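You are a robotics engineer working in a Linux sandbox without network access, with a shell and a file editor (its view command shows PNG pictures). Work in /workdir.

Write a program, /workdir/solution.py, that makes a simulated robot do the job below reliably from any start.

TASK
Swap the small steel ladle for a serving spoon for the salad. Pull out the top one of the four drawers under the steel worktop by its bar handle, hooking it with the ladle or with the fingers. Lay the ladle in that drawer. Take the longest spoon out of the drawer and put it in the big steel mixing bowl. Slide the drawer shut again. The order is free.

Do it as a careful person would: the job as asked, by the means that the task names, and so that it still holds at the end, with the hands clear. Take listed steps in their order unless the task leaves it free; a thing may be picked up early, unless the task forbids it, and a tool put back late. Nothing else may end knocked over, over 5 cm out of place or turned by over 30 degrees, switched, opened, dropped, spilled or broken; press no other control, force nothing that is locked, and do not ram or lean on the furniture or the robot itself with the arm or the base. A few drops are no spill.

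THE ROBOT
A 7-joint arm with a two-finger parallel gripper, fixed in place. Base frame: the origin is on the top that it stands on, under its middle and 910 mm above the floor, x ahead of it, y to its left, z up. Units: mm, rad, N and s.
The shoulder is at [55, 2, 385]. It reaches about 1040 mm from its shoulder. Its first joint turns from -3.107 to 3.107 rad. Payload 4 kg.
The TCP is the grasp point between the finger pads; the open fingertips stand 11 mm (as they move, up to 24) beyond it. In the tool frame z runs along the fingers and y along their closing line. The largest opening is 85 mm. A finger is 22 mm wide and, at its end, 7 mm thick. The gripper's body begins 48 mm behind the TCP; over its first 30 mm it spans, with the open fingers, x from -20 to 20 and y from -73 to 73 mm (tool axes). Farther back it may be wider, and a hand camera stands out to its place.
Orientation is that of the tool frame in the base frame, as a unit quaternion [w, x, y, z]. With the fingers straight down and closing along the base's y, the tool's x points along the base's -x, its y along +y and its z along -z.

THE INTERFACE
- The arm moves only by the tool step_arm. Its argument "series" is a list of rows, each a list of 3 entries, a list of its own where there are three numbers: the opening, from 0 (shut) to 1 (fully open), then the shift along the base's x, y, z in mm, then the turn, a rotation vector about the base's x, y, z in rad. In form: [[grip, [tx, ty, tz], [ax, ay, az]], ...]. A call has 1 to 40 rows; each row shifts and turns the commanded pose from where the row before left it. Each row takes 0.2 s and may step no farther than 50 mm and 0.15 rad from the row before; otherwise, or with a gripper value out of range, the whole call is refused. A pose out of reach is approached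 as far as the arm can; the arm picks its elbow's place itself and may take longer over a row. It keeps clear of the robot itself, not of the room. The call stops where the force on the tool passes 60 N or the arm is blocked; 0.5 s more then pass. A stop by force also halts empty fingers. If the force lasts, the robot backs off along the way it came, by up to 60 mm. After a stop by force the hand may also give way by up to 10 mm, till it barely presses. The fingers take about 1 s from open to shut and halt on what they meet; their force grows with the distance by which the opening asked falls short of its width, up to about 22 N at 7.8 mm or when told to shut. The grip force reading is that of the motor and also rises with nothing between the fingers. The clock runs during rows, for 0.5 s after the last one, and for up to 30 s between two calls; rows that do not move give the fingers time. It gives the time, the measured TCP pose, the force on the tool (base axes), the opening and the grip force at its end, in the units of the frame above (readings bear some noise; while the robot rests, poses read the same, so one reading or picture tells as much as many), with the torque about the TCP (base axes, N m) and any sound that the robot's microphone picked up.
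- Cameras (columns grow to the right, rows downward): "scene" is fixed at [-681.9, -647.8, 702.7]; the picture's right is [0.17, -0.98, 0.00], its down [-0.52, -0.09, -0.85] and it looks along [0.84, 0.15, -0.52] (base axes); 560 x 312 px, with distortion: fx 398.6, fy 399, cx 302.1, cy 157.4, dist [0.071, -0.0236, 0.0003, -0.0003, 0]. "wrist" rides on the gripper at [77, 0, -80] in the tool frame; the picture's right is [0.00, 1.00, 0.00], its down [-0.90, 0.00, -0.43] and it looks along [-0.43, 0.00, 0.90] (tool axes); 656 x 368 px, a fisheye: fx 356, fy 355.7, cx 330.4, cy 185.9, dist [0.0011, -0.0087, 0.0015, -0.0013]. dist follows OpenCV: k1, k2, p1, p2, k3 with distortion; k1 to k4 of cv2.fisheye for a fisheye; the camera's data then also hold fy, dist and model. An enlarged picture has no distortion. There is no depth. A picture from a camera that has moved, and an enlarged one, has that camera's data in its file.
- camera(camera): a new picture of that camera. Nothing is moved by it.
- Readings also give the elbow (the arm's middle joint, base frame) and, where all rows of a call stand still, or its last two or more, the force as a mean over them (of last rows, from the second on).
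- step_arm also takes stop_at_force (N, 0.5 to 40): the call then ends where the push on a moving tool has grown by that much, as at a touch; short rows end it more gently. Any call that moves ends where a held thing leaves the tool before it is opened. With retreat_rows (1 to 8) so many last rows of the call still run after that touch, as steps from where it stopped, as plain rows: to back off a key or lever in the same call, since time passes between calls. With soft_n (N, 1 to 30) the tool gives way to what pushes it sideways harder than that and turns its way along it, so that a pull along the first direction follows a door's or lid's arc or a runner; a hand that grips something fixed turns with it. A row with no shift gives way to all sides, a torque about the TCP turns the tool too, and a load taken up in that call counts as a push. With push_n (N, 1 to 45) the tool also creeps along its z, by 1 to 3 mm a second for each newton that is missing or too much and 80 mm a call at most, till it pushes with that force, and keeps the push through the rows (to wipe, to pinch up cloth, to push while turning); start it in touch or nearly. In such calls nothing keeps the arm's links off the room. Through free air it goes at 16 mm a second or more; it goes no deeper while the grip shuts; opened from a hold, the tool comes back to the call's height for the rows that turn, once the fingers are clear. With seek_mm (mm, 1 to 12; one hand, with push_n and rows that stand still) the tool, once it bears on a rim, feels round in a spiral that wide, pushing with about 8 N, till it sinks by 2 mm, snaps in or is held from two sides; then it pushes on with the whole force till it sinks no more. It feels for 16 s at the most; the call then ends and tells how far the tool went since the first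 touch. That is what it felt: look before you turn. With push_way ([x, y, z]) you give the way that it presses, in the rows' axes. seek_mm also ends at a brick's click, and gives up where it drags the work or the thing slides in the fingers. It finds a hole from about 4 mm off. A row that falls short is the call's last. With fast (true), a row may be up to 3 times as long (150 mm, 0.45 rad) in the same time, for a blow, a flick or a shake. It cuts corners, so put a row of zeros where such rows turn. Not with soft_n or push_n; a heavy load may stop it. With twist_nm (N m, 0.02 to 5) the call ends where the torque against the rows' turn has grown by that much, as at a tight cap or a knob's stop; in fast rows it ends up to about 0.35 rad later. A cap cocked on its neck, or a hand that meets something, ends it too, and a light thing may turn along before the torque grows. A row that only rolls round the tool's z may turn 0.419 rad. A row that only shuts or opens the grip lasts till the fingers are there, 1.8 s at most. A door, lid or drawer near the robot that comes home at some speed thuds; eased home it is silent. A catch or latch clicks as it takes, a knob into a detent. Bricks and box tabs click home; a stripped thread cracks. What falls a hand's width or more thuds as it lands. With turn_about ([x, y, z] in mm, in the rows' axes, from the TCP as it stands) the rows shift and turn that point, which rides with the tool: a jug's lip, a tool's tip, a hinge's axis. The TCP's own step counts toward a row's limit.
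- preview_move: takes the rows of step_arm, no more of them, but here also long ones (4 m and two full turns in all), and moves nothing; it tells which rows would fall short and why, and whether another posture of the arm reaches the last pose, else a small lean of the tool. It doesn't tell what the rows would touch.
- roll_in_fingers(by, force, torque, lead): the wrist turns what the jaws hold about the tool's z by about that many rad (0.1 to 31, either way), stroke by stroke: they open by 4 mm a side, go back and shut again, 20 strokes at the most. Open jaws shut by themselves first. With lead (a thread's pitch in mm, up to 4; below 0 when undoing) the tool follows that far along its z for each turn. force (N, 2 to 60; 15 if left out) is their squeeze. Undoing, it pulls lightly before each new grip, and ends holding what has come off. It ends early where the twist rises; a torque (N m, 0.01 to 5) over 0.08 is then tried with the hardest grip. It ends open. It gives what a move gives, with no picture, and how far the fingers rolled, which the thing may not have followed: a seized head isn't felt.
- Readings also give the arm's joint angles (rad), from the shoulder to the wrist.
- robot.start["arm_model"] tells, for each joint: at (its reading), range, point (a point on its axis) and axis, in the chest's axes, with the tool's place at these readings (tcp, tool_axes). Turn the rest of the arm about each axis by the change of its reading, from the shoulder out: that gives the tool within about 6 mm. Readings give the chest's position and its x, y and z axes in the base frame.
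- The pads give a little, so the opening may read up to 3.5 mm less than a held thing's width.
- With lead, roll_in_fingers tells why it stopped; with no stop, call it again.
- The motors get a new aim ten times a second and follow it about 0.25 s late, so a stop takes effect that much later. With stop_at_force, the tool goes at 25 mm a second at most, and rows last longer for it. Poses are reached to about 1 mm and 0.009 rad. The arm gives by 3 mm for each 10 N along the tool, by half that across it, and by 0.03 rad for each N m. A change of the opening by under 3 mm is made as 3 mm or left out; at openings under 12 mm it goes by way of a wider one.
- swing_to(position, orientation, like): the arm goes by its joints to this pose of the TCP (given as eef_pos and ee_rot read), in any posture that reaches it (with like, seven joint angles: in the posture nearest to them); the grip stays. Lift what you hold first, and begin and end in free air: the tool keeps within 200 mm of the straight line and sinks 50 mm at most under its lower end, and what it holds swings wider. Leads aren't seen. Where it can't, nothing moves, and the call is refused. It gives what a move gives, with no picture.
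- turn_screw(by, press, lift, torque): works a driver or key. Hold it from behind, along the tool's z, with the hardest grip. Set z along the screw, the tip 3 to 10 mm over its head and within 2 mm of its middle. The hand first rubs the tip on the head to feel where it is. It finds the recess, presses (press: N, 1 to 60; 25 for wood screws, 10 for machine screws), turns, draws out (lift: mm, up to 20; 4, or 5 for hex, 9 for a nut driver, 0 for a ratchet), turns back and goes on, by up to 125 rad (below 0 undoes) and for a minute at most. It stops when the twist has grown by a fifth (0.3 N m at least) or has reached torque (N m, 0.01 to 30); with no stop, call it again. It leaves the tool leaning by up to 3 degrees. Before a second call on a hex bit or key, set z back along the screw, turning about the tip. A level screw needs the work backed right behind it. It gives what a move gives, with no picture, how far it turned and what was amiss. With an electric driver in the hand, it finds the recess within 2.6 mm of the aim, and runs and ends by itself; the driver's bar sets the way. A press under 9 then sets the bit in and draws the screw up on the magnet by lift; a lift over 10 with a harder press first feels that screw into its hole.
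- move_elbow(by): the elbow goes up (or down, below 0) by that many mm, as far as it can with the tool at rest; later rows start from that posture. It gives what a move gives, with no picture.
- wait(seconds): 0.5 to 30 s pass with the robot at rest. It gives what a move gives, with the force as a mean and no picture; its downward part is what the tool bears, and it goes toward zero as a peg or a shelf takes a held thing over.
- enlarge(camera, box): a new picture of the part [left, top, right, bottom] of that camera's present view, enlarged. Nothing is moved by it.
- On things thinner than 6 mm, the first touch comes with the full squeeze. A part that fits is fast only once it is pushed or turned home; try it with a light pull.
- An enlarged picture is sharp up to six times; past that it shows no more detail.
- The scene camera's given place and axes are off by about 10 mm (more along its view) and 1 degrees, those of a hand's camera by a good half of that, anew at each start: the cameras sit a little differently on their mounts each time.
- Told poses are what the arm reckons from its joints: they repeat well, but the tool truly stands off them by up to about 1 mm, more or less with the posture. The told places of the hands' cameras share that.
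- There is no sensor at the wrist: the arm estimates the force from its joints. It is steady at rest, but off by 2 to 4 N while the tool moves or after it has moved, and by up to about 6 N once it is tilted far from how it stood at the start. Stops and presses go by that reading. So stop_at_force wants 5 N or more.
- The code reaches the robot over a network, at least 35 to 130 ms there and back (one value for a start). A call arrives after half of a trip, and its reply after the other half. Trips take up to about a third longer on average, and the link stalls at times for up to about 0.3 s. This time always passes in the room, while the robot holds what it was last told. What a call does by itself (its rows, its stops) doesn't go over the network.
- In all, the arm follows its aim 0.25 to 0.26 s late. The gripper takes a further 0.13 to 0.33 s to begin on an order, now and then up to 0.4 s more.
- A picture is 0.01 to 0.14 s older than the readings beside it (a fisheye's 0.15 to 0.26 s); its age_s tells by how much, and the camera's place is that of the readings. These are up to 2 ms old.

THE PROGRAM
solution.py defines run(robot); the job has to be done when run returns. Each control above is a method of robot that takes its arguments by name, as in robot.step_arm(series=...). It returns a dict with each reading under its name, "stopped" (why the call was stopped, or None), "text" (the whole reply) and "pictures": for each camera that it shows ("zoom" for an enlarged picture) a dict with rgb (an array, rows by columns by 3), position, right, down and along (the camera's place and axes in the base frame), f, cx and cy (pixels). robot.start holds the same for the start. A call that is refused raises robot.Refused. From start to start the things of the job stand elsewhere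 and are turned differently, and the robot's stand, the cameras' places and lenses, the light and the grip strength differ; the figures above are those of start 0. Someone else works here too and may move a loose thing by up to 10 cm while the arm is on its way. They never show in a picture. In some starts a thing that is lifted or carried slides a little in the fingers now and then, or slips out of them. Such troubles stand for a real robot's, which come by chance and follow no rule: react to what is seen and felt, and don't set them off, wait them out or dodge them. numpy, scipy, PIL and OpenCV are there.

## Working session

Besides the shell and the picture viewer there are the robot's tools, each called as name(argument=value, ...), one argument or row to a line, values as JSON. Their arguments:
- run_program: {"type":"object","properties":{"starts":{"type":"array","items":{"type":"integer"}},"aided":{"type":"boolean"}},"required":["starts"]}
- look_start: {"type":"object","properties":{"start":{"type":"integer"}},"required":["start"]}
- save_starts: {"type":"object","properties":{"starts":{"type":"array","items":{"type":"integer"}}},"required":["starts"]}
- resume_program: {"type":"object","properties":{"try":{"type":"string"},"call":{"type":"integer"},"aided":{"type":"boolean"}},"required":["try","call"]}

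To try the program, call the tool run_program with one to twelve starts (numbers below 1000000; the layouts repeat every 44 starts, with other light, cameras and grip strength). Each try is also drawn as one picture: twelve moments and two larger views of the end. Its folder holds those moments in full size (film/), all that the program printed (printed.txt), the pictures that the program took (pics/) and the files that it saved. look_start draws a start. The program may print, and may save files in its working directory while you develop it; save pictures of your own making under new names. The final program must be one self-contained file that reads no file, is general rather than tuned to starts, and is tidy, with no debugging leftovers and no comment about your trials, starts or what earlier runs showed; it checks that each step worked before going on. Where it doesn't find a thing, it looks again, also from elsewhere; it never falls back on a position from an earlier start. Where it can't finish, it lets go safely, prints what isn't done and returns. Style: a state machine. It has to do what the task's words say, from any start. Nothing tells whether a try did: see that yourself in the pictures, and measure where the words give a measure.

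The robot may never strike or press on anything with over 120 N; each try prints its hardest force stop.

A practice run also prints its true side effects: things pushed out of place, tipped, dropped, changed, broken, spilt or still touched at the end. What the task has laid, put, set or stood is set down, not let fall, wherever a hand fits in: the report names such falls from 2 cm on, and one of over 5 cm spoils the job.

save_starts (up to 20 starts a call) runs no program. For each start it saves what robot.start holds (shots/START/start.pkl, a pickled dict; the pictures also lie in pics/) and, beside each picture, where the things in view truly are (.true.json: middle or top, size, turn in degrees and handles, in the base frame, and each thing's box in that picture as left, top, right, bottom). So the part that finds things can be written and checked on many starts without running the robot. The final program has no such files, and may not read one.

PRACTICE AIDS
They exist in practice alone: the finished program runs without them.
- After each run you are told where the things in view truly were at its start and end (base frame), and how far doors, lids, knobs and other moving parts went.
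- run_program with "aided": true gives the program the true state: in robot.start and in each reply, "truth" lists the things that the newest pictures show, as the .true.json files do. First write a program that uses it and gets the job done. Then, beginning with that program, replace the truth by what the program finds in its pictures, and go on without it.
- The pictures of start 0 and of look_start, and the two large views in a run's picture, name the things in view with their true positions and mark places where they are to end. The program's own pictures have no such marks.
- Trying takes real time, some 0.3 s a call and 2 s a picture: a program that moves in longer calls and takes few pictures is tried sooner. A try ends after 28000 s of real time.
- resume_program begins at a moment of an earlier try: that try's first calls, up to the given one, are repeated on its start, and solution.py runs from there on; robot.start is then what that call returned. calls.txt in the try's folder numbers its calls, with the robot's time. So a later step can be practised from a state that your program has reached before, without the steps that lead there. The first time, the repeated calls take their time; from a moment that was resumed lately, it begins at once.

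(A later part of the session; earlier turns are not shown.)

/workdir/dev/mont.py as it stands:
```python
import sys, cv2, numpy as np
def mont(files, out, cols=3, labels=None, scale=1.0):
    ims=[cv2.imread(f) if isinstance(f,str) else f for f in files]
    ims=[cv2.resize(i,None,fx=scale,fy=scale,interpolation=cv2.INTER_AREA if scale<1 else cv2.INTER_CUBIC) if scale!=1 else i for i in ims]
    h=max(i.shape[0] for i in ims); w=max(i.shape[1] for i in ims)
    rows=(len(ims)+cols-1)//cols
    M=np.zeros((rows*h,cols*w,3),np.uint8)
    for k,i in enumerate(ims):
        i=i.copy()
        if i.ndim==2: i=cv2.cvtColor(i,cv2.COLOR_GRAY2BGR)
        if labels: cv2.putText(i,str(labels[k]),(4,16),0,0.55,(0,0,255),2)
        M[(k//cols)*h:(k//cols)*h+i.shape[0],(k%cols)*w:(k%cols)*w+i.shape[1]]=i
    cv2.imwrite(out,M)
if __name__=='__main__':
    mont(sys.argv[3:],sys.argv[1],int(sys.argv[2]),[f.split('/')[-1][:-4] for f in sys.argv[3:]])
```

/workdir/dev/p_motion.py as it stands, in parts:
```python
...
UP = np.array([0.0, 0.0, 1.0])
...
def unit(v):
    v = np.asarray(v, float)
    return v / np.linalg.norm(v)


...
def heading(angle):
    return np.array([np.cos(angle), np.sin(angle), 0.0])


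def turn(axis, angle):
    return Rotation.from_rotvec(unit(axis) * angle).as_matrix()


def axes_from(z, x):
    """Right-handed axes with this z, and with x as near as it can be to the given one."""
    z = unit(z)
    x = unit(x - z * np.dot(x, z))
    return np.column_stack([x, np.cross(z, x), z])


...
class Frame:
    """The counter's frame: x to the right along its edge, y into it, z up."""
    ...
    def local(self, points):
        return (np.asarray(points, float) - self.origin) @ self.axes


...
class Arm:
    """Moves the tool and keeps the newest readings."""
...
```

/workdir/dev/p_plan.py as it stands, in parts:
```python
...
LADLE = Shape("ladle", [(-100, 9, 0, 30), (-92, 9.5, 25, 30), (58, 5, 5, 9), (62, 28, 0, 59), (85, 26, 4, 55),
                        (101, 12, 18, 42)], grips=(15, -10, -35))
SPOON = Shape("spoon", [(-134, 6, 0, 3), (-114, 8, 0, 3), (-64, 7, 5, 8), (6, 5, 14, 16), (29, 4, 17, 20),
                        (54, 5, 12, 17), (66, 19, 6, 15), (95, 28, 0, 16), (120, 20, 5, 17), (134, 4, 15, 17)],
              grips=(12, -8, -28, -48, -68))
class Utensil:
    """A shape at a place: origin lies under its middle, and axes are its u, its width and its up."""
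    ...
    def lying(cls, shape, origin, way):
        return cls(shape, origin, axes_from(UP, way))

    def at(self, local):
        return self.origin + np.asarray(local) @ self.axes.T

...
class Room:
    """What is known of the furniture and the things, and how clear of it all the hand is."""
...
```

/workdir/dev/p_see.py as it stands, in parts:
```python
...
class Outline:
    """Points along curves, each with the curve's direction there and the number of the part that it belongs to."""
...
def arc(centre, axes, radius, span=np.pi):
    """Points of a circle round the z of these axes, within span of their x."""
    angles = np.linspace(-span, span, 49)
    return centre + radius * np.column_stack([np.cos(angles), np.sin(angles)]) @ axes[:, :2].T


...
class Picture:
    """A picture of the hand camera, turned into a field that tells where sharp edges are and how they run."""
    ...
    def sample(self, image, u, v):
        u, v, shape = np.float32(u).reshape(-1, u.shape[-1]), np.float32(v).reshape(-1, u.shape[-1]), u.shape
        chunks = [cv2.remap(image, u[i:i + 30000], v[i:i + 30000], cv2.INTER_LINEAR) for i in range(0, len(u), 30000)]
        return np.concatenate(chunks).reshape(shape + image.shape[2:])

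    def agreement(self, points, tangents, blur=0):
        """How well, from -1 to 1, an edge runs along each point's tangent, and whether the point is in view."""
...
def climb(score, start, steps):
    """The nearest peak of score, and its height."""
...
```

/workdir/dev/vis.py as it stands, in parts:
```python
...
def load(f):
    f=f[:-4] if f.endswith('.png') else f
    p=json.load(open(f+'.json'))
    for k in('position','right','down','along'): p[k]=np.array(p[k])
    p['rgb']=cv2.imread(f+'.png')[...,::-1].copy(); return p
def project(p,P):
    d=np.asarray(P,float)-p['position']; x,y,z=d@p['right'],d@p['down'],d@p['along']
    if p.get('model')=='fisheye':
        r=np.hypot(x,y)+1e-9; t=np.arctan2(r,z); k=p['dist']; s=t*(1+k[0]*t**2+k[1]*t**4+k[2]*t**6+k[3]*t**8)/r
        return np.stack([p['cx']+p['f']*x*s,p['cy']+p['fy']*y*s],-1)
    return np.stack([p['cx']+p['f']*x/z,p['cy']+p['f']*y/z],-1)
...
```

```bash
cd /workdir; cat > dev/lib.py <<'E'
import sys,json,glob,pickle,time,os
for f in('p_motion','p_plan','p_see'): exec(compile(open(f'/workdir/dev/{f}.py').read(),f,'exec'))
sys.path.insert(0,'/workdir/dev')
from vis import load
from mont import mont
def draw(pic,P,im=None,col=(0,255,0),k=1):
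    if im is None: im=cv2.resize(pic.data['rgb'][...,::-1],None,fx=k,fy=k,interpolation=cv2.INTER_CUBIC)
    for u,v in zip(*pic.project(P)):
        if abs(u)<5e3 and abs(v)<5e3: cv2.circle(im,(int(round((u+.5)*k-.5)),int(round((v+.5)*k-.5))),1 if k>1 else 0,col,-1)
    return im
def field_image(pic,blur=0):
    f=pic.fields[blur]; h=(np.arctan2(f[...,1],f[...,0])%(2*np.pi))/2/np.pi*180
    return cv2.cvtColor(np.dstack([h,np.full_like(h,200),np.clip(np.linalg.norm(f[...,:2],axis=2),0,1)*255]).astype(np.uint8),cv2.COLOR_HSV2BGR)
def true_frame(T):
    d=T['top drawer']; a=np.array(d['axis']); a=heading(np.round(np.arctan2(a[1],a[0])/np.radians(5))*np.radians(5)); return Frame(np.array(d['handles'][0])-a*d['now'],-a)
class Rb: pass
def layout(i):
    r=Rb(); r.start=pickle.load(open(f'/workdir/shots/{i}/start.pkl','rb')); arm=Arm(r); T={}
    for c in('scene','wrist'):
        for t in json.load(open(f'/workdir/shots/{i}/pics/000_{c}.true.json'))['things']: T[t['name']]=t
    room=Room(arm); room.frame=true_frame(T); room.handle_height=-113
    room.bowl=np.array(T['steel mixing bowl']['centre'])*[1,1,0]
    l=T['sauce ladle']; room.ladle=Utensil.lying(LADLE,[*l['centre'][:2],0],heading(np.radians(l['yaw'])))
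    return arm,room
class Run:
    def __init__(s,r):
        s.dir=sorted(glob.glob(f'/workdir/runs/*{r}'))[-1]; s.name=os.path.basename(s.dir); s.start=int(s.name.split('start')[1])
        d=pickle.load(open(s.dir+'/finds.pkl','rb')); s.finds,s.pics=d['finds'],d['pics']
        s.files=sorted(glob.glob(s.dir+'/pics/*.png'))[2:]; s.mount=s.finds[0]['mount']
        s.arm,s.room=layout(s.start%44); s.F=s.room.frame
    def data(s,i):
        d={k:v for k,v in load(s.files[i]).items() if v is not None}; d['index']=i; return d
    def pic(s,i): return Picture(s.data(i),s.mount,s.pics[i]['opening'])
    def unpack(s,x):
        k=x[0]
        if k=='pic': return s.pic(x[1])
        if k=='list': return [s.unpack(y) for y in x[1]]
        if k=='room':
            r=Room(s.arm); vars(r).update({a:s.unpack(b) for a,b in x[1].items()}); return r
        if k=='frame': return Frame(x[1],x[2])
        if k=='shape': return dict(ladle=LADLE,spoon=SPOON)[x[1]]
        if k=='thing': return Utensil(dict(ladle=LADLE,spoon=SPOON)[x[1]],x[2],x[3])
        return x[1]
    def args(s,e): return [s.unpack(x) for x in e['args']]
    def show(s,ids,cols=4,scale=.6,out='/workdir/dev/m.png'):
        mont([s.files[i] for i in ids],out,cols,labels=[f"{s.start}:{i} {s.pics[i]['state']}" for i in ids],scale=scale)
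    def where(s,t):
        a=heading(np.radians(t['yaw']))@s.F.axes
        return (s.F.local(t['centre']).round().astype(int).tolist(),int(np.degrees(np.arctan2(a[1],a[0]))),t['tilt'],t['foot_top_z'])
E
cat > /tmp/t4.py <<'E'
exec(open('/workdir/dev/lib.py').read())
for n in(45,46,66,44,68,72,74,87):
    R=Run(f'020_start{n}'); print(n,R.mount.round(3),len(R.files),len(R.pics))
    for name in('serving spoon','sauce ladle'):
        last=None
        for i,p in enumerate(R.pics):
            if name in p['T']:
                w=R.where(p['T'][name])
                if w!=last and n in(45,44,68,72,87): print('   ',i,p['state'],name[-5:],w)
                last=w
E
python /tmp/t4.py; grep -n "lay_ladle" runs/020_start68/spy.txt | head -5 | cut -c1-420;  grep -n "lay_ladle" runs/020_start87/spy.txt | head -3 | cut -c1-420
```

```text
45 [ 1.808  0.698  0.666  0.01   0.002 -0.003] 38 38
    11 take_spoon spoon ([-34, 49, -139], -170, 0, [-150.0, -128.0])
    0 survey ladle ([199, 94, 30], 127, 0, [0.0, 59.0])
    33 lay_ladle ladle ([90, -288, -120], 180, 0, [-150.0, -90.0])
    35 shut_drawer ladle ([90, 163, -120], -179, 0, [-150.0, -90.0])
46 [ 3.000e-02  4.530e-01  3.397e+00 -5.000e-03 -1.000e-03 -1.200e-02] 24 24
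66 [-2.173e+00 -2.360e+00 -4.919e+00  7.000e-03  5.000e-03  3.000e-03] 24 24
44 [ 1.967  0.014  1.269 -0.     0.    -0.004] 148 148
    9 unlatch spoon ([-100, -20, -139], 172, 14, [-157.0, -120.0])
    10 draw_out spoon ([-100, -305, -139], 172, 14, [-157.0, -120.0])
    145 shut_drawer spoon ([-100, 111, -138], 172, 17, [-158.0, -119.0])
    0 survey ladle ([111, 224, 30], -177, 0, [0.0, 59.0])
    73 lay_ladle ladle ([53, -136, -124], 102, 35, [-165.0, -82.0])
    145 shut_drawer ladle ([53, 275, -124], 102, 35, [-165.0, -82.0])
68 [ 1.449e+00 -7.000e-01 -2.034e+00 -1.500e-02 -1.000e-03  0.000e+00] 88 88
    10 draw_out spoon ([-24, -7, -139], 9, 3, [-151.0, -127.0])
    14 put_spoon spoon ([-245, 112, 240], -8, 69, [138.0, 342.0])
    15 put_spoon spoon ([-244, 120, 83], -12, 38, [-9.0, 176.0])
    0 survey ladle ([139, 200, 30], -179, 0, [0.0, 59.0])
    20 take_ladle ladle ([115, 130, 27], 152, 40, [-15.0, 68.0])
72 [ 2.068e+00 -2.731e+00  5.944e+00 -8.000e-03  4.000e-03  7.000e-03] 47 47
    9 unlatch spoon ([98, 104, -139], 90, 0, [-150.0, -128.0])
    10 draw_out spoon ([98, -226, -139], 90, 0, [-150.0, -128.0])
    14 put_spoon spoon ([-30, 179, 235], -88, 39, [142.0, 327.0])
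    15 put_spoon spoon ([-30, 179, 85], -88, 39, [-8.0, 178.0])
    0 survey ladle ([298, 144, 30], -106, 0, [0.0, 59.0])
    20 take_ladle ladle ([354, 137, 26], -95, 35, [-15.0, 68.0])
74 [ 8.190e-01  7.600e-01 -3.435e+00 -5.000e-03 -2.000e-03 -4.000e-03] 24 24
87 [ 2.410e+00 -2.729e+00  5.670e-01  8.000e-03  1.000e-03 -3.000e-03] 72 72
    10 draw_out spoon ([46, -67, -139], 89, 0, [-150.0, -128.0])
    14 put_spoon spoon ([-295, 245, 235], -57, 51, [123.0, 348.0])
    15 put_spoon spoon ([-295, 245, 85], -55, 39, [-9.0, 179.0])
    0 survey ladle ([256, 110, 30], -153, 0, [0.0, 59.0])
    20 take_ladle ladle ([74, -240, -120], -165, 1, [-150.0, -90.0])
    31 take_ladle ladle ([78, -225, -124], -167, 35, [-165.0, -82.0])
    70 shut_drawer ladle ([77, 240, -126], -168, 51, [-169.0, -82.0])
105:105 lay_ladle step_arm {'n': 19, 'd': [-96.0, 324.0, 20.0], 'g': 0.0} -> t201.1 [408.6, 384.1, 113.4] F[2.2, -1.2, 0.8] o0.0 q[0.7, 0.88, -0.24, 1.56, 0.3, 0.76, -0.74] ['stopped in row 5: the held thing left the tool; the commanded pose is now the measured one']
106:106 lay_ladle step_arm {'n': 6, 'd': [-0.0, 2.0, 90.0], 'g': 0.0} -> t202.9 [408.0, 386.2, 203.7] F[0.5, 0.6, 0.3] o0.0 q[0.68, 0.74, -0.28, 1.5, 0.25, 0.96, -0.7] ['mean force: [0.34, 0.48, 0.57]']
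107:107 lay_ladle step_arm {'n': 1, 'd': [0, 0, 0], 'g': 1.0} -> t205.0 [407.9, 386.2, 203.4] F[0.5, 0.6, 0.3] o85.2 q[0.68, 0.74, -0.28, 1.5, 0.25, 0.96, -0.7] ['mean force: [0.5, 0.59, 0.33]']
98:98 lay_ladle step_arm {'n': 12, 'd': [112.0, -377.0, 20.0], 'g': 0.0} -> t188.6 [750.9, 236.0, 129.6] F[0.0, -1.8, 0.3] o12.2 q[0.26, 1.08, 0.2, 1.11, -0.8, 0.78, 1.39] ['mean force: [-0.09, -2.25, 0.67]']
99:99 lay_ladle step_arm {'n': 11, 'd': [-0.0, 1.0, -218.0], 'g': 0.0} -> t190.1 [750.1, 236.9, 4.0] F[0.5, -0.9, 1.1] o0.0 q[0.23, 1.3, 0.12, 1.06, -0.87, 0.63, 1.52] ['heard: thud', 'stopped in row 6: the held thing left the tool; the commanded pose is now the measured one']
100:100 lay_ladle step_arm {'n': 6, 'd': [-21.0, -37.0, 80.0], 'g': 0.0} -> t191.9 [729.3, 200.8, 83.3] F[0.0, -1.5, 1.4] o0.0 q[0.18, 1.1, 0.1, 1.24, -0.83, 0.65, 1.55] ['mean force: [-0.21, -1.55, 1.7]']
```

```bash
cd /workdir; cat > /tmp/t5.py <<'E'
exec(open('/workdir/dev/lib.py').read())
L=[(68,19),(68,22),(72,19),(72,22),(44,72),(44,73),(87,30),(87,31),(45,11),(45,12),(87,19),(87,21)]
Rs={n:Run(f'020_start{n}') for n in set(a for a,b in L)}
mont([Rs[n].files[i] for n,i in L],'dev/m.png',4,labels=[f"{n}:{i} {Rs[n].pics[i]['state']}" for n,i in L],scale=.62)
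for n in (68,72,87,44):
  for e in Rs[n].finds:
    if e['name']=='find_again' and e['args'][0][1]=='ladle': print(n,e['args'][1],e['state'])
E
python /tmp/t5.py; grep -n "take_ladle" runs/020_start72/spy.txt | sed -n 12,36p | cut -c1-330
```

```text
68 ('pic', 19) take_ladle
72 ('pic', 19) take_ladle
87 ('pic', 19) take_ladle
87 ('pic', 30) take_ladle
44 ('pic', 72) take_ladle
44 ('pic', 73) lay_ladle
92:92 take_ladle enlarge {'camera': 'wrist', 'box': [144, 0, 512, 368]} pic 19
93:93 take_ladle step_arm {'n': 1, 'd': [0, 0, 0], 'g': 0.42} -> t166.2 [10.1, 812.4, 134.3] F[-1.5, 1.5, 0.8] o36.0 q[1.78, 1.12, 0.26, 1.11, -0.35, 0.3, 1.47] ['mean force: [-1.49, 1.57, 0.86]']
94:94 take_ladle step_arm {'n': 5, 'd': [2.0, 43.0, -57.0], 'g': 0.42} -> t167.8 [13.3, 854.2, 76.4] F[-1.5, 1.0, 0.2] o36.0 q[1.75, 1.32, 0.3, 0.84, -0.4, 0.39, 1.46] ['mean force: [-1.18, 0.71, -0.02]']
95:95 take_ladle step_arm {'stop_at_force': 8.0, 'n': 14, 'd': [1.0, 34.0, -43.0], 'g': 0.42} -> t171.1 [13.3, 888.7, 33.9] F[-0.5, 0.6, -0.4] o36.0 q[1.72, 1.51, 0.36, 0.51, -0.38, 0.52, 1.36] ['mean force: [-1.37, 0.49, -0.16]']
96:96 take_ladle step_arm {'n': 1, 'd': [0, 0, 0], 'g': 0.32} -> t172.2 [13.3, 888.6, 33.7] F[-0.7, 0.6, -0.2] o27.2 q[1.72, 1.51, 0.36, 0.51, -0.38, 0.52, 1.36] ['mean force: [-0.63, 0.58, -0.29]']
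97:97 take_ladle step_arm {'n': 3, 'd': [0.0, 0.0, 0.0], 'g': 0.32} -> t173.4 [13.3, 888.6, 33.8] F[-0.5, 0.6, -0.3] o27.2 q[1.72, 1.51, 0.36, 0.51, -0.38, 0.52, 1.36] ['mean force: [-0.62, 0.58, -0.27]']
98:98 take_ladle step_arm {'stop_at_force': 8.0, 'n': 3, 'd': [1.0, 1.0, -3.0], 'g': 0.32} -> t174.5 [13.8, 890.1, 31.5] F[-1.7, 0.2, 0.4] o27.2 q[1.72, 1.52, 0.36, 0.49, -0.38, 0.53, 1.36] ['mean force: [-1.46, 0.17, 0.35]']
99:99 take_ladle step_arm {'n': 1, 'd': [0, 0, 0], 'g': 0.24} -> t175.5 [13.7, 890.1, 31.6] F[-1.6, -0.4, -0.5] o20.0 q[1.72, 1.52, 0.36, 0.5, -0.38, 0.51, 1.36] ['mean force: [-1.62, -0.01, -0.2]']
100:100 take_ladle step_arm {'n': 3, 'd': [0.0, 0.0, -0.0], 'g': 0.24} -> t176.6 [13.8, 890.2, 31.6] F[-1.2, 1.4, 0.6] o20.0 q[1.72, 1.52, 0.36, 0.47, -0.38, 0.55, 1.36] ['mean force: [-1.23, 1.39, 0.25]']
101:101 take_ladle step_arm {'stop_at_force': 8.0, 'n': 3, 'd': [0.0, 1.0, -2.0], 'g': 0.24} -> t177.8 [13.8, 889.8, 29.5] F[-1.0, 1.3, 0.6] o20.0 q[1.72, 1.52, 0.36, 0.48, -0.38, 0.53, 1.36] ['mean force: [-1.09, 1.28, 0.71]']
102:102 take_ladle step_arm {'n': 1, 'd': [0, 0, 0], 'g': 0.0} -> t179.1 [13.8, 889.8, 29.5] F[-1.2, 1.3, 0.6] o0.0 q[1.72, 1.52, 0.36, 0.48, -0.38, 0.53, 1.36] ['mean force: [-1.03, 1.23, 0.58]']
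103:103 take_ladle step_arm {'n': 7, 'd': [0.0, 1.0, 35.0], 'g': 0.0} -> t181.1 [13.7, 891.4, 64.2] F[-2.3, 1.5, -0.7] o0.0 q[1.72, 1.46, 0.35, 0.52, -0.37, 0.56, 1.36] ['mean force: [-1.68, 1.43, -0.4]']
104:104 take_ladle step_arm {'n': 6, 'd': [-2.0, -54.0, 72.0], 'g': 0.0} -> t182.8 [11.9, 837.4, 136.2] F[-1.9, -0.3, 0.1] o0.0 q[1.78, 1.18, 0.31, 0.96, -0.41, 0.4, 1.48] ['mean force: [-1.88, 0.27, -0.35]']
105:105 take_ladle step_arm {'n': 1, 'd': [0, 0, 0], 'g': 1.0} -> t184.8 [11.9, 837.2, 136.4] F[-0.9, 0.6, -0.6] o85.2 q[1.78, 1.18, 0.31, 0.97, -0.4, 0.39, 1.48] ['mean force: [-1.24, 0.22, -0.72]']
106:106 take_ladle step_arm {'n': 4, 'd': [0.0, 0.0, 64.0], 'g': 1.0} -> t186.3 [12.0, 837.6, 200.1] F[-1.6, 0.9, -0.2] o85.2 q[1.78, 1.09, 0.33, 0.94, -0.37, 0.52, 1.45] ['mean force: [-1.22, 0.71, 0.26]']
107:107 take_ladle step_arm {'n': 17, 'd': [358.0, -390.0, 10.0], 'g': 1.0} -> t190.3 [368.5, 447.7, 210.9] F[0.7, 1.2, 0.4] o85.2 q[0.95, 0.7, 0.24, 1.59, -0.61, 0.88, 1.72] ['mean force: [0.77, 0.65, 0.34]']
108:108 take_ladle wait {'seconds': 0.5} -> t191.4 [368.4, 447.8, 210.8] F[0.6, 1.1, 0.5] o85.2 q[0.95, 0.7, 0.24, 1.59, -0.61, 0.88, 1.72] ['mean force: [0.71, 1.22, 0.48]']
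109:109 take_ladle enlarge {'camera': 'wrist', 'box': [144, 0, 512, 368]} pic 20
110:110 take_ladle step_arm {'n': 8, 'd': [7.0, 224.0, -1.0], 'g': 1.0} -> t193.9 [376.4, 671.6, 208.9] F[0.6, 1.8, 0.3] o85.2 q[1.05, 1.21, 0.24, 0.47, -0.53, 1.4, 1.33] ['mean force: [0.23, 1.9, 0.18]']
111:111 take_ladle wait {'seconds': 0.5} -> t195.0 [376.5, 671.5, 209.2] F[0.7, 1.8, 0.4] o85.2 q[1.05, 1.2, 0.24, 0.47, -0.53, 1.4, 1.33] ['mean force: [0.69, 1.69, 0.32]']
112:112 take_ladle enlarge {'camera': 'wrist', 'box': [144, 0, 512, 368]} pic 21
113:113 take_ladle step_arm {'n': 12, 'd': [-318.0, 133.0, 78.0], 'g': 1.0} -> t198.4 [57.4, 805.0, 287.5] F[-0.8, 1.4, 1.3] o85.2 q[1.54, 1.06, 0.26, 0.6, -0.55, 1.12, 1.02] ['mean force: [-0.77, 1.45, 0.68]']
114:114 take_ladle wait {'seconds': 0.5} -> t199.5 [57.6, 804.9, 287.5] F[-1.0, 1.4, 1.3] o85.2 q[1.54, 1.06, 0.26, 0.6, -0.55, 1.12, 1.02] ['mean force: [-0.89, 1.43, 1.33]']
115:115 take_ladle enlarge {'camera': 'wrist', 'box': [144, 0, 512, 368]} pic 22
116:116 take_ladle step_arm {'n': 14, 'd': [-23.0, -427.0, 112.0], 'g': 1.0} -> t203.7 [35.1, 377.9, 399.9] F[0.6, 1.0, -1.1] o85.2 q[1.45, 0.05, 0.04, 1.88, -0.3, 1.05, 1.13] ['mean force: [0.29, 0.47, -0.49]']
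```

View /workdir/dev/m.png

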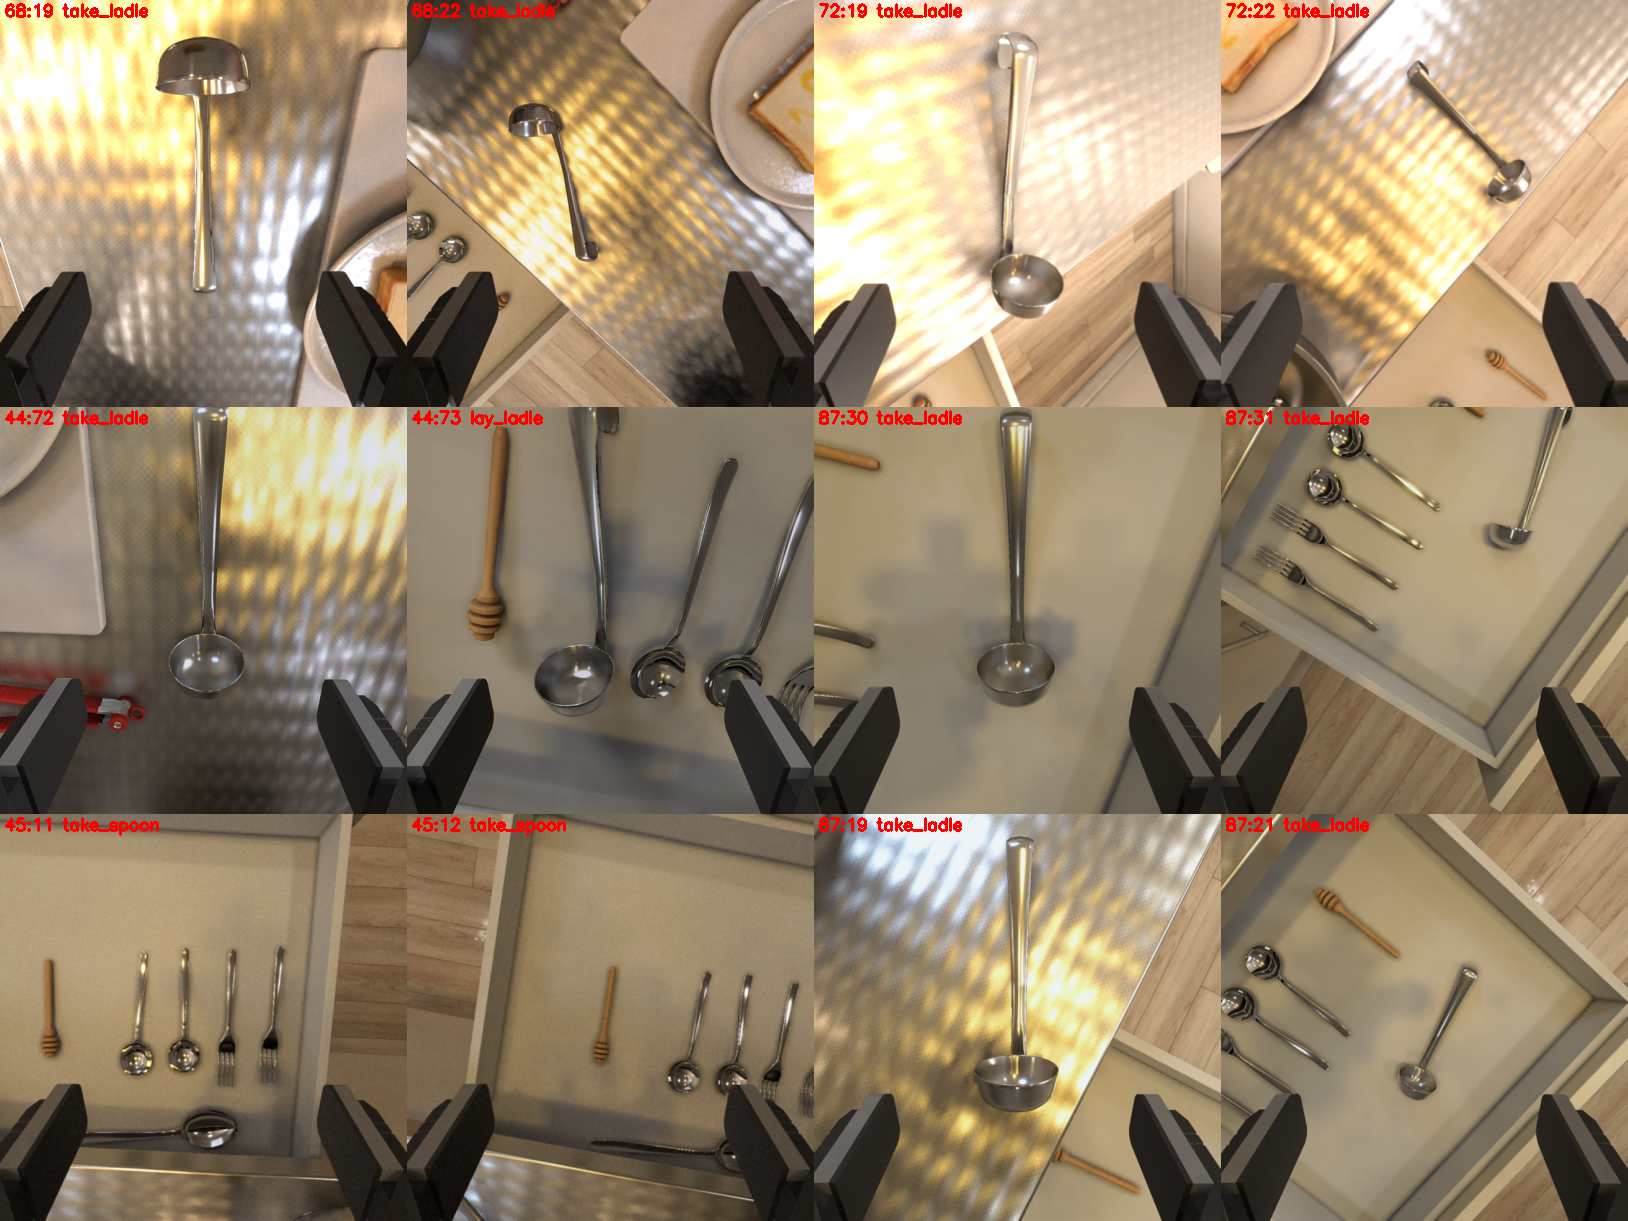

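```bash
cd /workdir; cat > /tmp/t6.py <<'E'
exec(open('/workdir/dev/lib.py').read())
def plane(P,o,a,b,ra,rb,res=.3):
    A=np.arange(*ra,res); B=np.arange(rb[1],rb[0],-res)
    X=o+A[None,:,None]*a+B[:,None,None]*b; im=P.sample(P.data['rgb'],*P.project(X))[...,::-1].copy()
    for g in range(-100,111,10):
        for h in range(-60,71,10):
            cv2.circle(im,(int((g-ra[0])/res),int((rb[1]-h)/res)),2 if g%50==0 or h==0 else 1,(0,0,255),-1)
    return im
ims=[]
for n,i in((68,19),(87,19),(72,19),(44,72),(46,19),(74,19)):
    R=Run(f'020_start{n}'); P=R.pic(i); t=R.pics[i]['T']['sauce ladle']; th=Utensil.lying(LADLE,[*t['centre'][:2],0],heading(np.radians(t['yaw'])))
    print(n,((P.eye-th.origin)@th.axes).round())
    if n==72: ims.append(plane(P,th.origin,th.axes[:,0],UP,(-115,115),(-20,70)))
    else: ims.append(plane(P,th.at([0,0,29]),th.axes[:,0],th.axes[:,1],(-115,115),(-45,45)))
mont(ims,'dev/m.png',2)
E
python /tmp/t6.py
```

```text
68 [ 95.  -2. 237.]
87 [ 53.   1. 248.]
72 [ -56. -133.  202.]
44 [-62.   2. 235.]
46 [-60.   1. 233.]
74 [ 93.  -2. 239.]
```

View /workdir/dev/m.png

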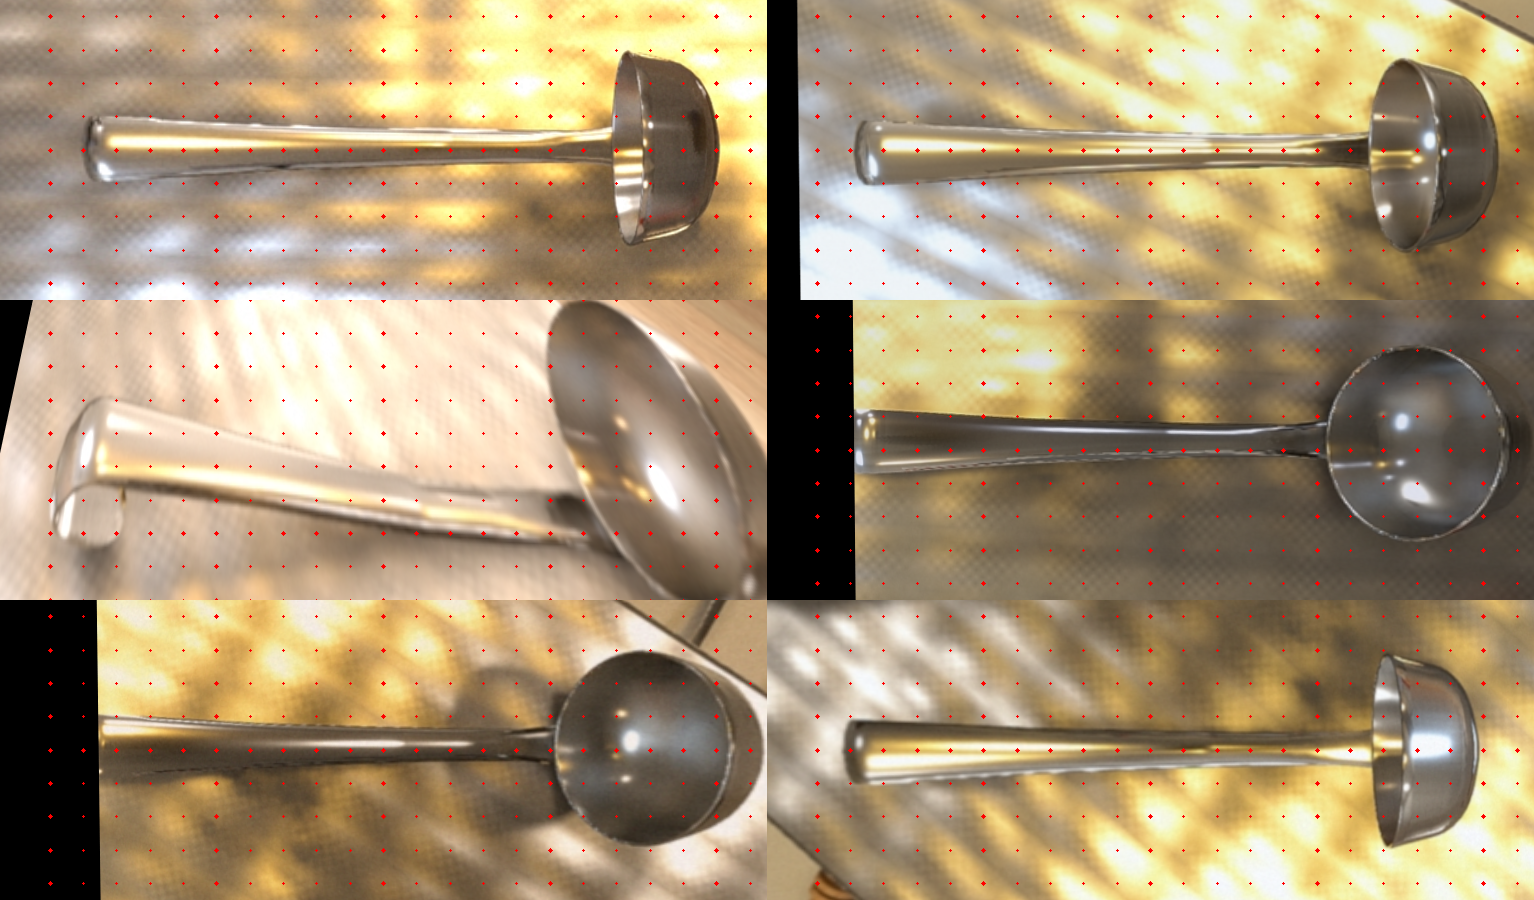

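```bash
cd /workdir; cat > /tmp/t7.py <<'E'
exec(open('/workdir/dev/lib.py').read())
def outline(x,toward):
    ur,zr,tilt,r,depth,rb,ue=x[:7]; zs=x[7:12]; hs=x[12:17]
    u=np.array([ue,-50,0,35,58]); sides=[np.column_stack([u,s*hs,zs]) for s in(1,-1)]
    A=axes_from([-np.cos(tilt),0,np.sin(tilt)],UP); c=np.array([ur,0,zr])
    rim=arc(c,A,r); head=np.vstack([arc(c-d*A[:,2],A,q) for d,q in((0,r),(depth-x[17],rb),(depth,x[18]))])
    hull=cv2.convexHull(np.float32(head@axes_from(toward,[1,0,0])[:,:2]),returnPoints=False)[:,0]
    return Outline(sides,[[(ue-x[19],-6,zs[0]-1),(ue-x[19],6,zs[0]-1)]],[head[np.append(hull,hull[0])]],[rim],spacing=2)
S=[]
for n in(45,46,66,44,68,72,74,87):
    R=Run(f'020_start{n}'); seen=0
    for e in R.finds:
        if e['name'] in('find_again','find_lying') and e['args'][0][1]=='ladle' and e['true'][0]=='thing' and e['T']['sauce ladle']['tilt']<2 and seen<4:
            P=R.unpack(e['args'][1]); seen+=1
            for p in(P if isinstance(P,list) else [P])[-1:]: S.append((n,p,R.unpack(e['true'])))
print(len(S))
off=np.zeros((len(S),3))
def one(x,k,o,blur):
    n,P,th=S[k]; A=th.axes@turn(UP,o[2]/100); O=outline(x,unit(P.eye-th.origin)@A); org=th.origin+th.axes@[o[0],o[1],0]
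    a,s=P.agreement(np.float32(org+O.points@A.T)[None],np.float32(O.tangents@A.T),blur); return (a[0]@O.members)/np.maximum(s[0]@O.members,1)
wt=np.array([.45,.05,.3,.2])
x=np.array([74.5,30,.33,28.4,25,23,-86, 28,20,11,6,4, 9.3,7.8,5.8,5,5.2, 6,14,3.])
st=np.array([1,1,.03,.4,1,1,1]+[1.5]*5+[.3]*5+[1,2,1])
for blur in(2,1,1,0):
    for k in range(len(S)): off[k]=climb(lambda o:one(x,k,o,blur)@wt-.003*o@o,off[k],[.7,.7,.5])[0]
    f=lambda y:np.mean([one(y,k,off[k],blur)@wt for k in range(len(S))])
    best=f(x)
    for it in range(2):
      for j in range(len(x)):
        for d in(1,-1,.4,-.4):
            while True:
                y=x.copy(); y[j]+=d*st[j]; v=f(y)
                if v>best+1e-4: x,best=y,v
                else: break
    print(blur,round(best,3),x.round(2).tolist(),off.mean(0).round(1),off.std(0).round(1),flush=True)
print(np.mean([one(x,k,off[k],0) for k in range(len(S))],0).round(2))
E
timeout 550 python /tmp/t7.py
```

```text
28
2 0.707 [74.1, 30.4, 0.29, 28.4, 24.6, 24.0, -85.4, 28.6, 20.9, 8.0, 4.5, 4.0, 9.6, 6.9, 4.9, 4.1, 4.9, 5.6, 14.0, 4.4] [-0.7  0.7 -0. ] [1.  1.  0.4]
1 0.654 [74.1, 30.0, 0.28, 28.4, 24.6, 24.0, -85.4, 28.6, 20.9, 8.0, 4.5, 4.0, 9.6, 6.9, 5.08, 4.4, 4.9, 5.6, 14.0, 4.4] [-0.6  0.7 -0.2] [1.1 1.  0.6]
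1 0.658 [74.1, 30.0, 0.28, 28.4, 24.6, 24.0, -85.4, 28.6, 20.9, 8.0, 4.5, 4.0, 9.6, 7.08, 5.08, 4.4, 4.9, 5.6, 14.0, 4.4] [-0.6  0.7 -0.1] [1.1 1.1 0.6]
0 0.518 [74.1, 30.0, 0.28, 28.4, 24.6, 24.0, -85.4, 28.6, 20.9, 8.6, 3.9, 4.0, 9.6, 7.08, 5.08, 4.4, 4.9, 5.6, 14.0, 4.4] [-0.7  0.7 -0.1] [1.1 1.1 0.8]
[0.6  0.32 0.45 0.49]
```

```bash
cd /workdir; cat > /tmp/t8.py <<'E'
exec(open('/workdir/dev/lib.py').read())
def outline(x,toward):
    u=np.array([x[0],-122,-100,-50,0,29,52]); hs=x[1:8]; zs=x[8:15]; sides=[np.column_stack([u,s*hs,zs]) for s in(1,-1)]
    uh=np.array([x[15],66,76,88,102,116,126,x[16]]); hh=x[17:25]; zh=np.interp(uh,[58,134],x[25:27])
    rim=np.vstack([np.column_stack([uh,hh,zh]),np.column_stack([uh,-hh,zh])[::-1]])
    return Outline(sides,[[(x[0]-1.5,-3,zs[0]),(x[0]-1.5,3,zs[0])]],[rim],spacing=2)
S=[]
for n in(45,46,66,44,68,72,74,87):
    R=Run(f'020_start{n}'); seen=0
    for e in R.finds:
        if e['name'] in('find_again','find_lying') and e['args'][0][1]=='spoon' and e['true'][0]=='thing' and e['T']['serving spoon']['tilt']<4 and seen<2 and n!=45:
            P=R.unpack(e['args'][1]); seen+=1
            for p in(P if isinstance(P,list) else [P]): S.append((n,p,R.unpack(e['true'])))
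print(len(S))
off=np.zeros((len(S),3))
def one(x,k,o,blur):
    n,P,th=S[k]; A=th.axes@turn(UP,o[2]/100); O=outline(x,unit(P.eye-th.origin)@A); org=th.origin+th.axes@[o[0],o[1],0]
    a,s=P.agreement(np.float32(org+O.points@A.T)[None],np.float32(O.tangents@A.T),blur); return (a[0]@O.members)/np.maximum(s[0]@O.members,1)
wt=np.array([.55,.05,.4])
x=np.array([-132, 4,7.5,8,6.5,5,4,5, 2,2,3.5,8,14,18,15, 57,133, 7,17,24,27.5,28,22,14,4, 15,17.])
st=np.array([1]+[.3]*7+[1.5]*7+[1,1]+[.6]*8+[1.5,1.5])
for blur in(2,1,1,0):
    for k in range(len(S)): off[k]=climb(lambda o:one(x,k,o,blur)@wt-.003*o@o,off[k],[.7,.7,.5])[0]
    f=lambda y:np.mean([one(y,k,off[k],blur)@wt for k in range(len(S))])
    best=f(x)
    for it in range(2):
      for j in range(len(x)):
        for d in(1,-1,.4,-.4):
            while True:
                y=x.copy(); y[j]+=d*st[j]; v=f(y)
                if v>best+1e-4: x,best=y,v
                else: break
    print(blur,round(best,3),x.round(1).tolist(),off.mean(0).round(1),off.std(0).round(1),flush=True)
print(np.mean([one(x,k,off[k],0) for k in range(len(S))],0).round(2))
E
timeout 550 python /tmp/t8.py
```

```text
18
2 0.721 [-132.0, 5.2, 8.1, 7.4, 6.2, 3.8, 3.1, 5.0, 2.0, 2.0, 3.5, 8.0, 14.9, 18.0, 16.5, 59.0, 134.4, 5.8, 16.8, 25.8, 29.3, 28.6, 23.2, 17.4, 7.0, 12.0, 17.0] [0.9 0.5 0. ] [1.2 1.2 1.1]
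1 0.677 [-132.0, 5.5, 8.1, 7.4, 6.1, 3.8, 3.1, 4.9, 2.0, 2.0, 2.9, 8.0, 15.5, 18.6, 16.5, 60.0, 134.8, 5.8, 16.8, 26.2, 29.3, 28.4, 23.2, 17.6, 8.0, 12.0, 17.0] [0.9 0.8 0.1] [1.5 1.3 0.9]
1 0.679 [-132.0, 5.5, 8.1, 7.4, 6.1, 3.8, 3.1, 4.9, 2.0, 2.0, 2.9, 8.0, 15.5, 18.6, 16.5, 60.0, 134.8, 5.8, 16.8, 26.2, 29.3, 28.4, 23.2, 17.6, 8.0, 12.0, 17.0] [0.8 0.8 0.1] [1.5 1.3 0.8]
0 0.547 [-132.0, 6.1, 8.1, 7.5, 6.1, 3.8, 3.2, 4.8, 2.0, 2.6, 2.3, 8.0, 15.5, 18.6, 17.4, 60.0, 134.8, 5.8, 16.2, 26.2, 29.1, 28.4, 23.2, 17.6, 8.2, 12.6, 17.0] [0.9 0.8 0.1] [1.6 1.3 0.8]
[0.57 0.26 0.56]
```

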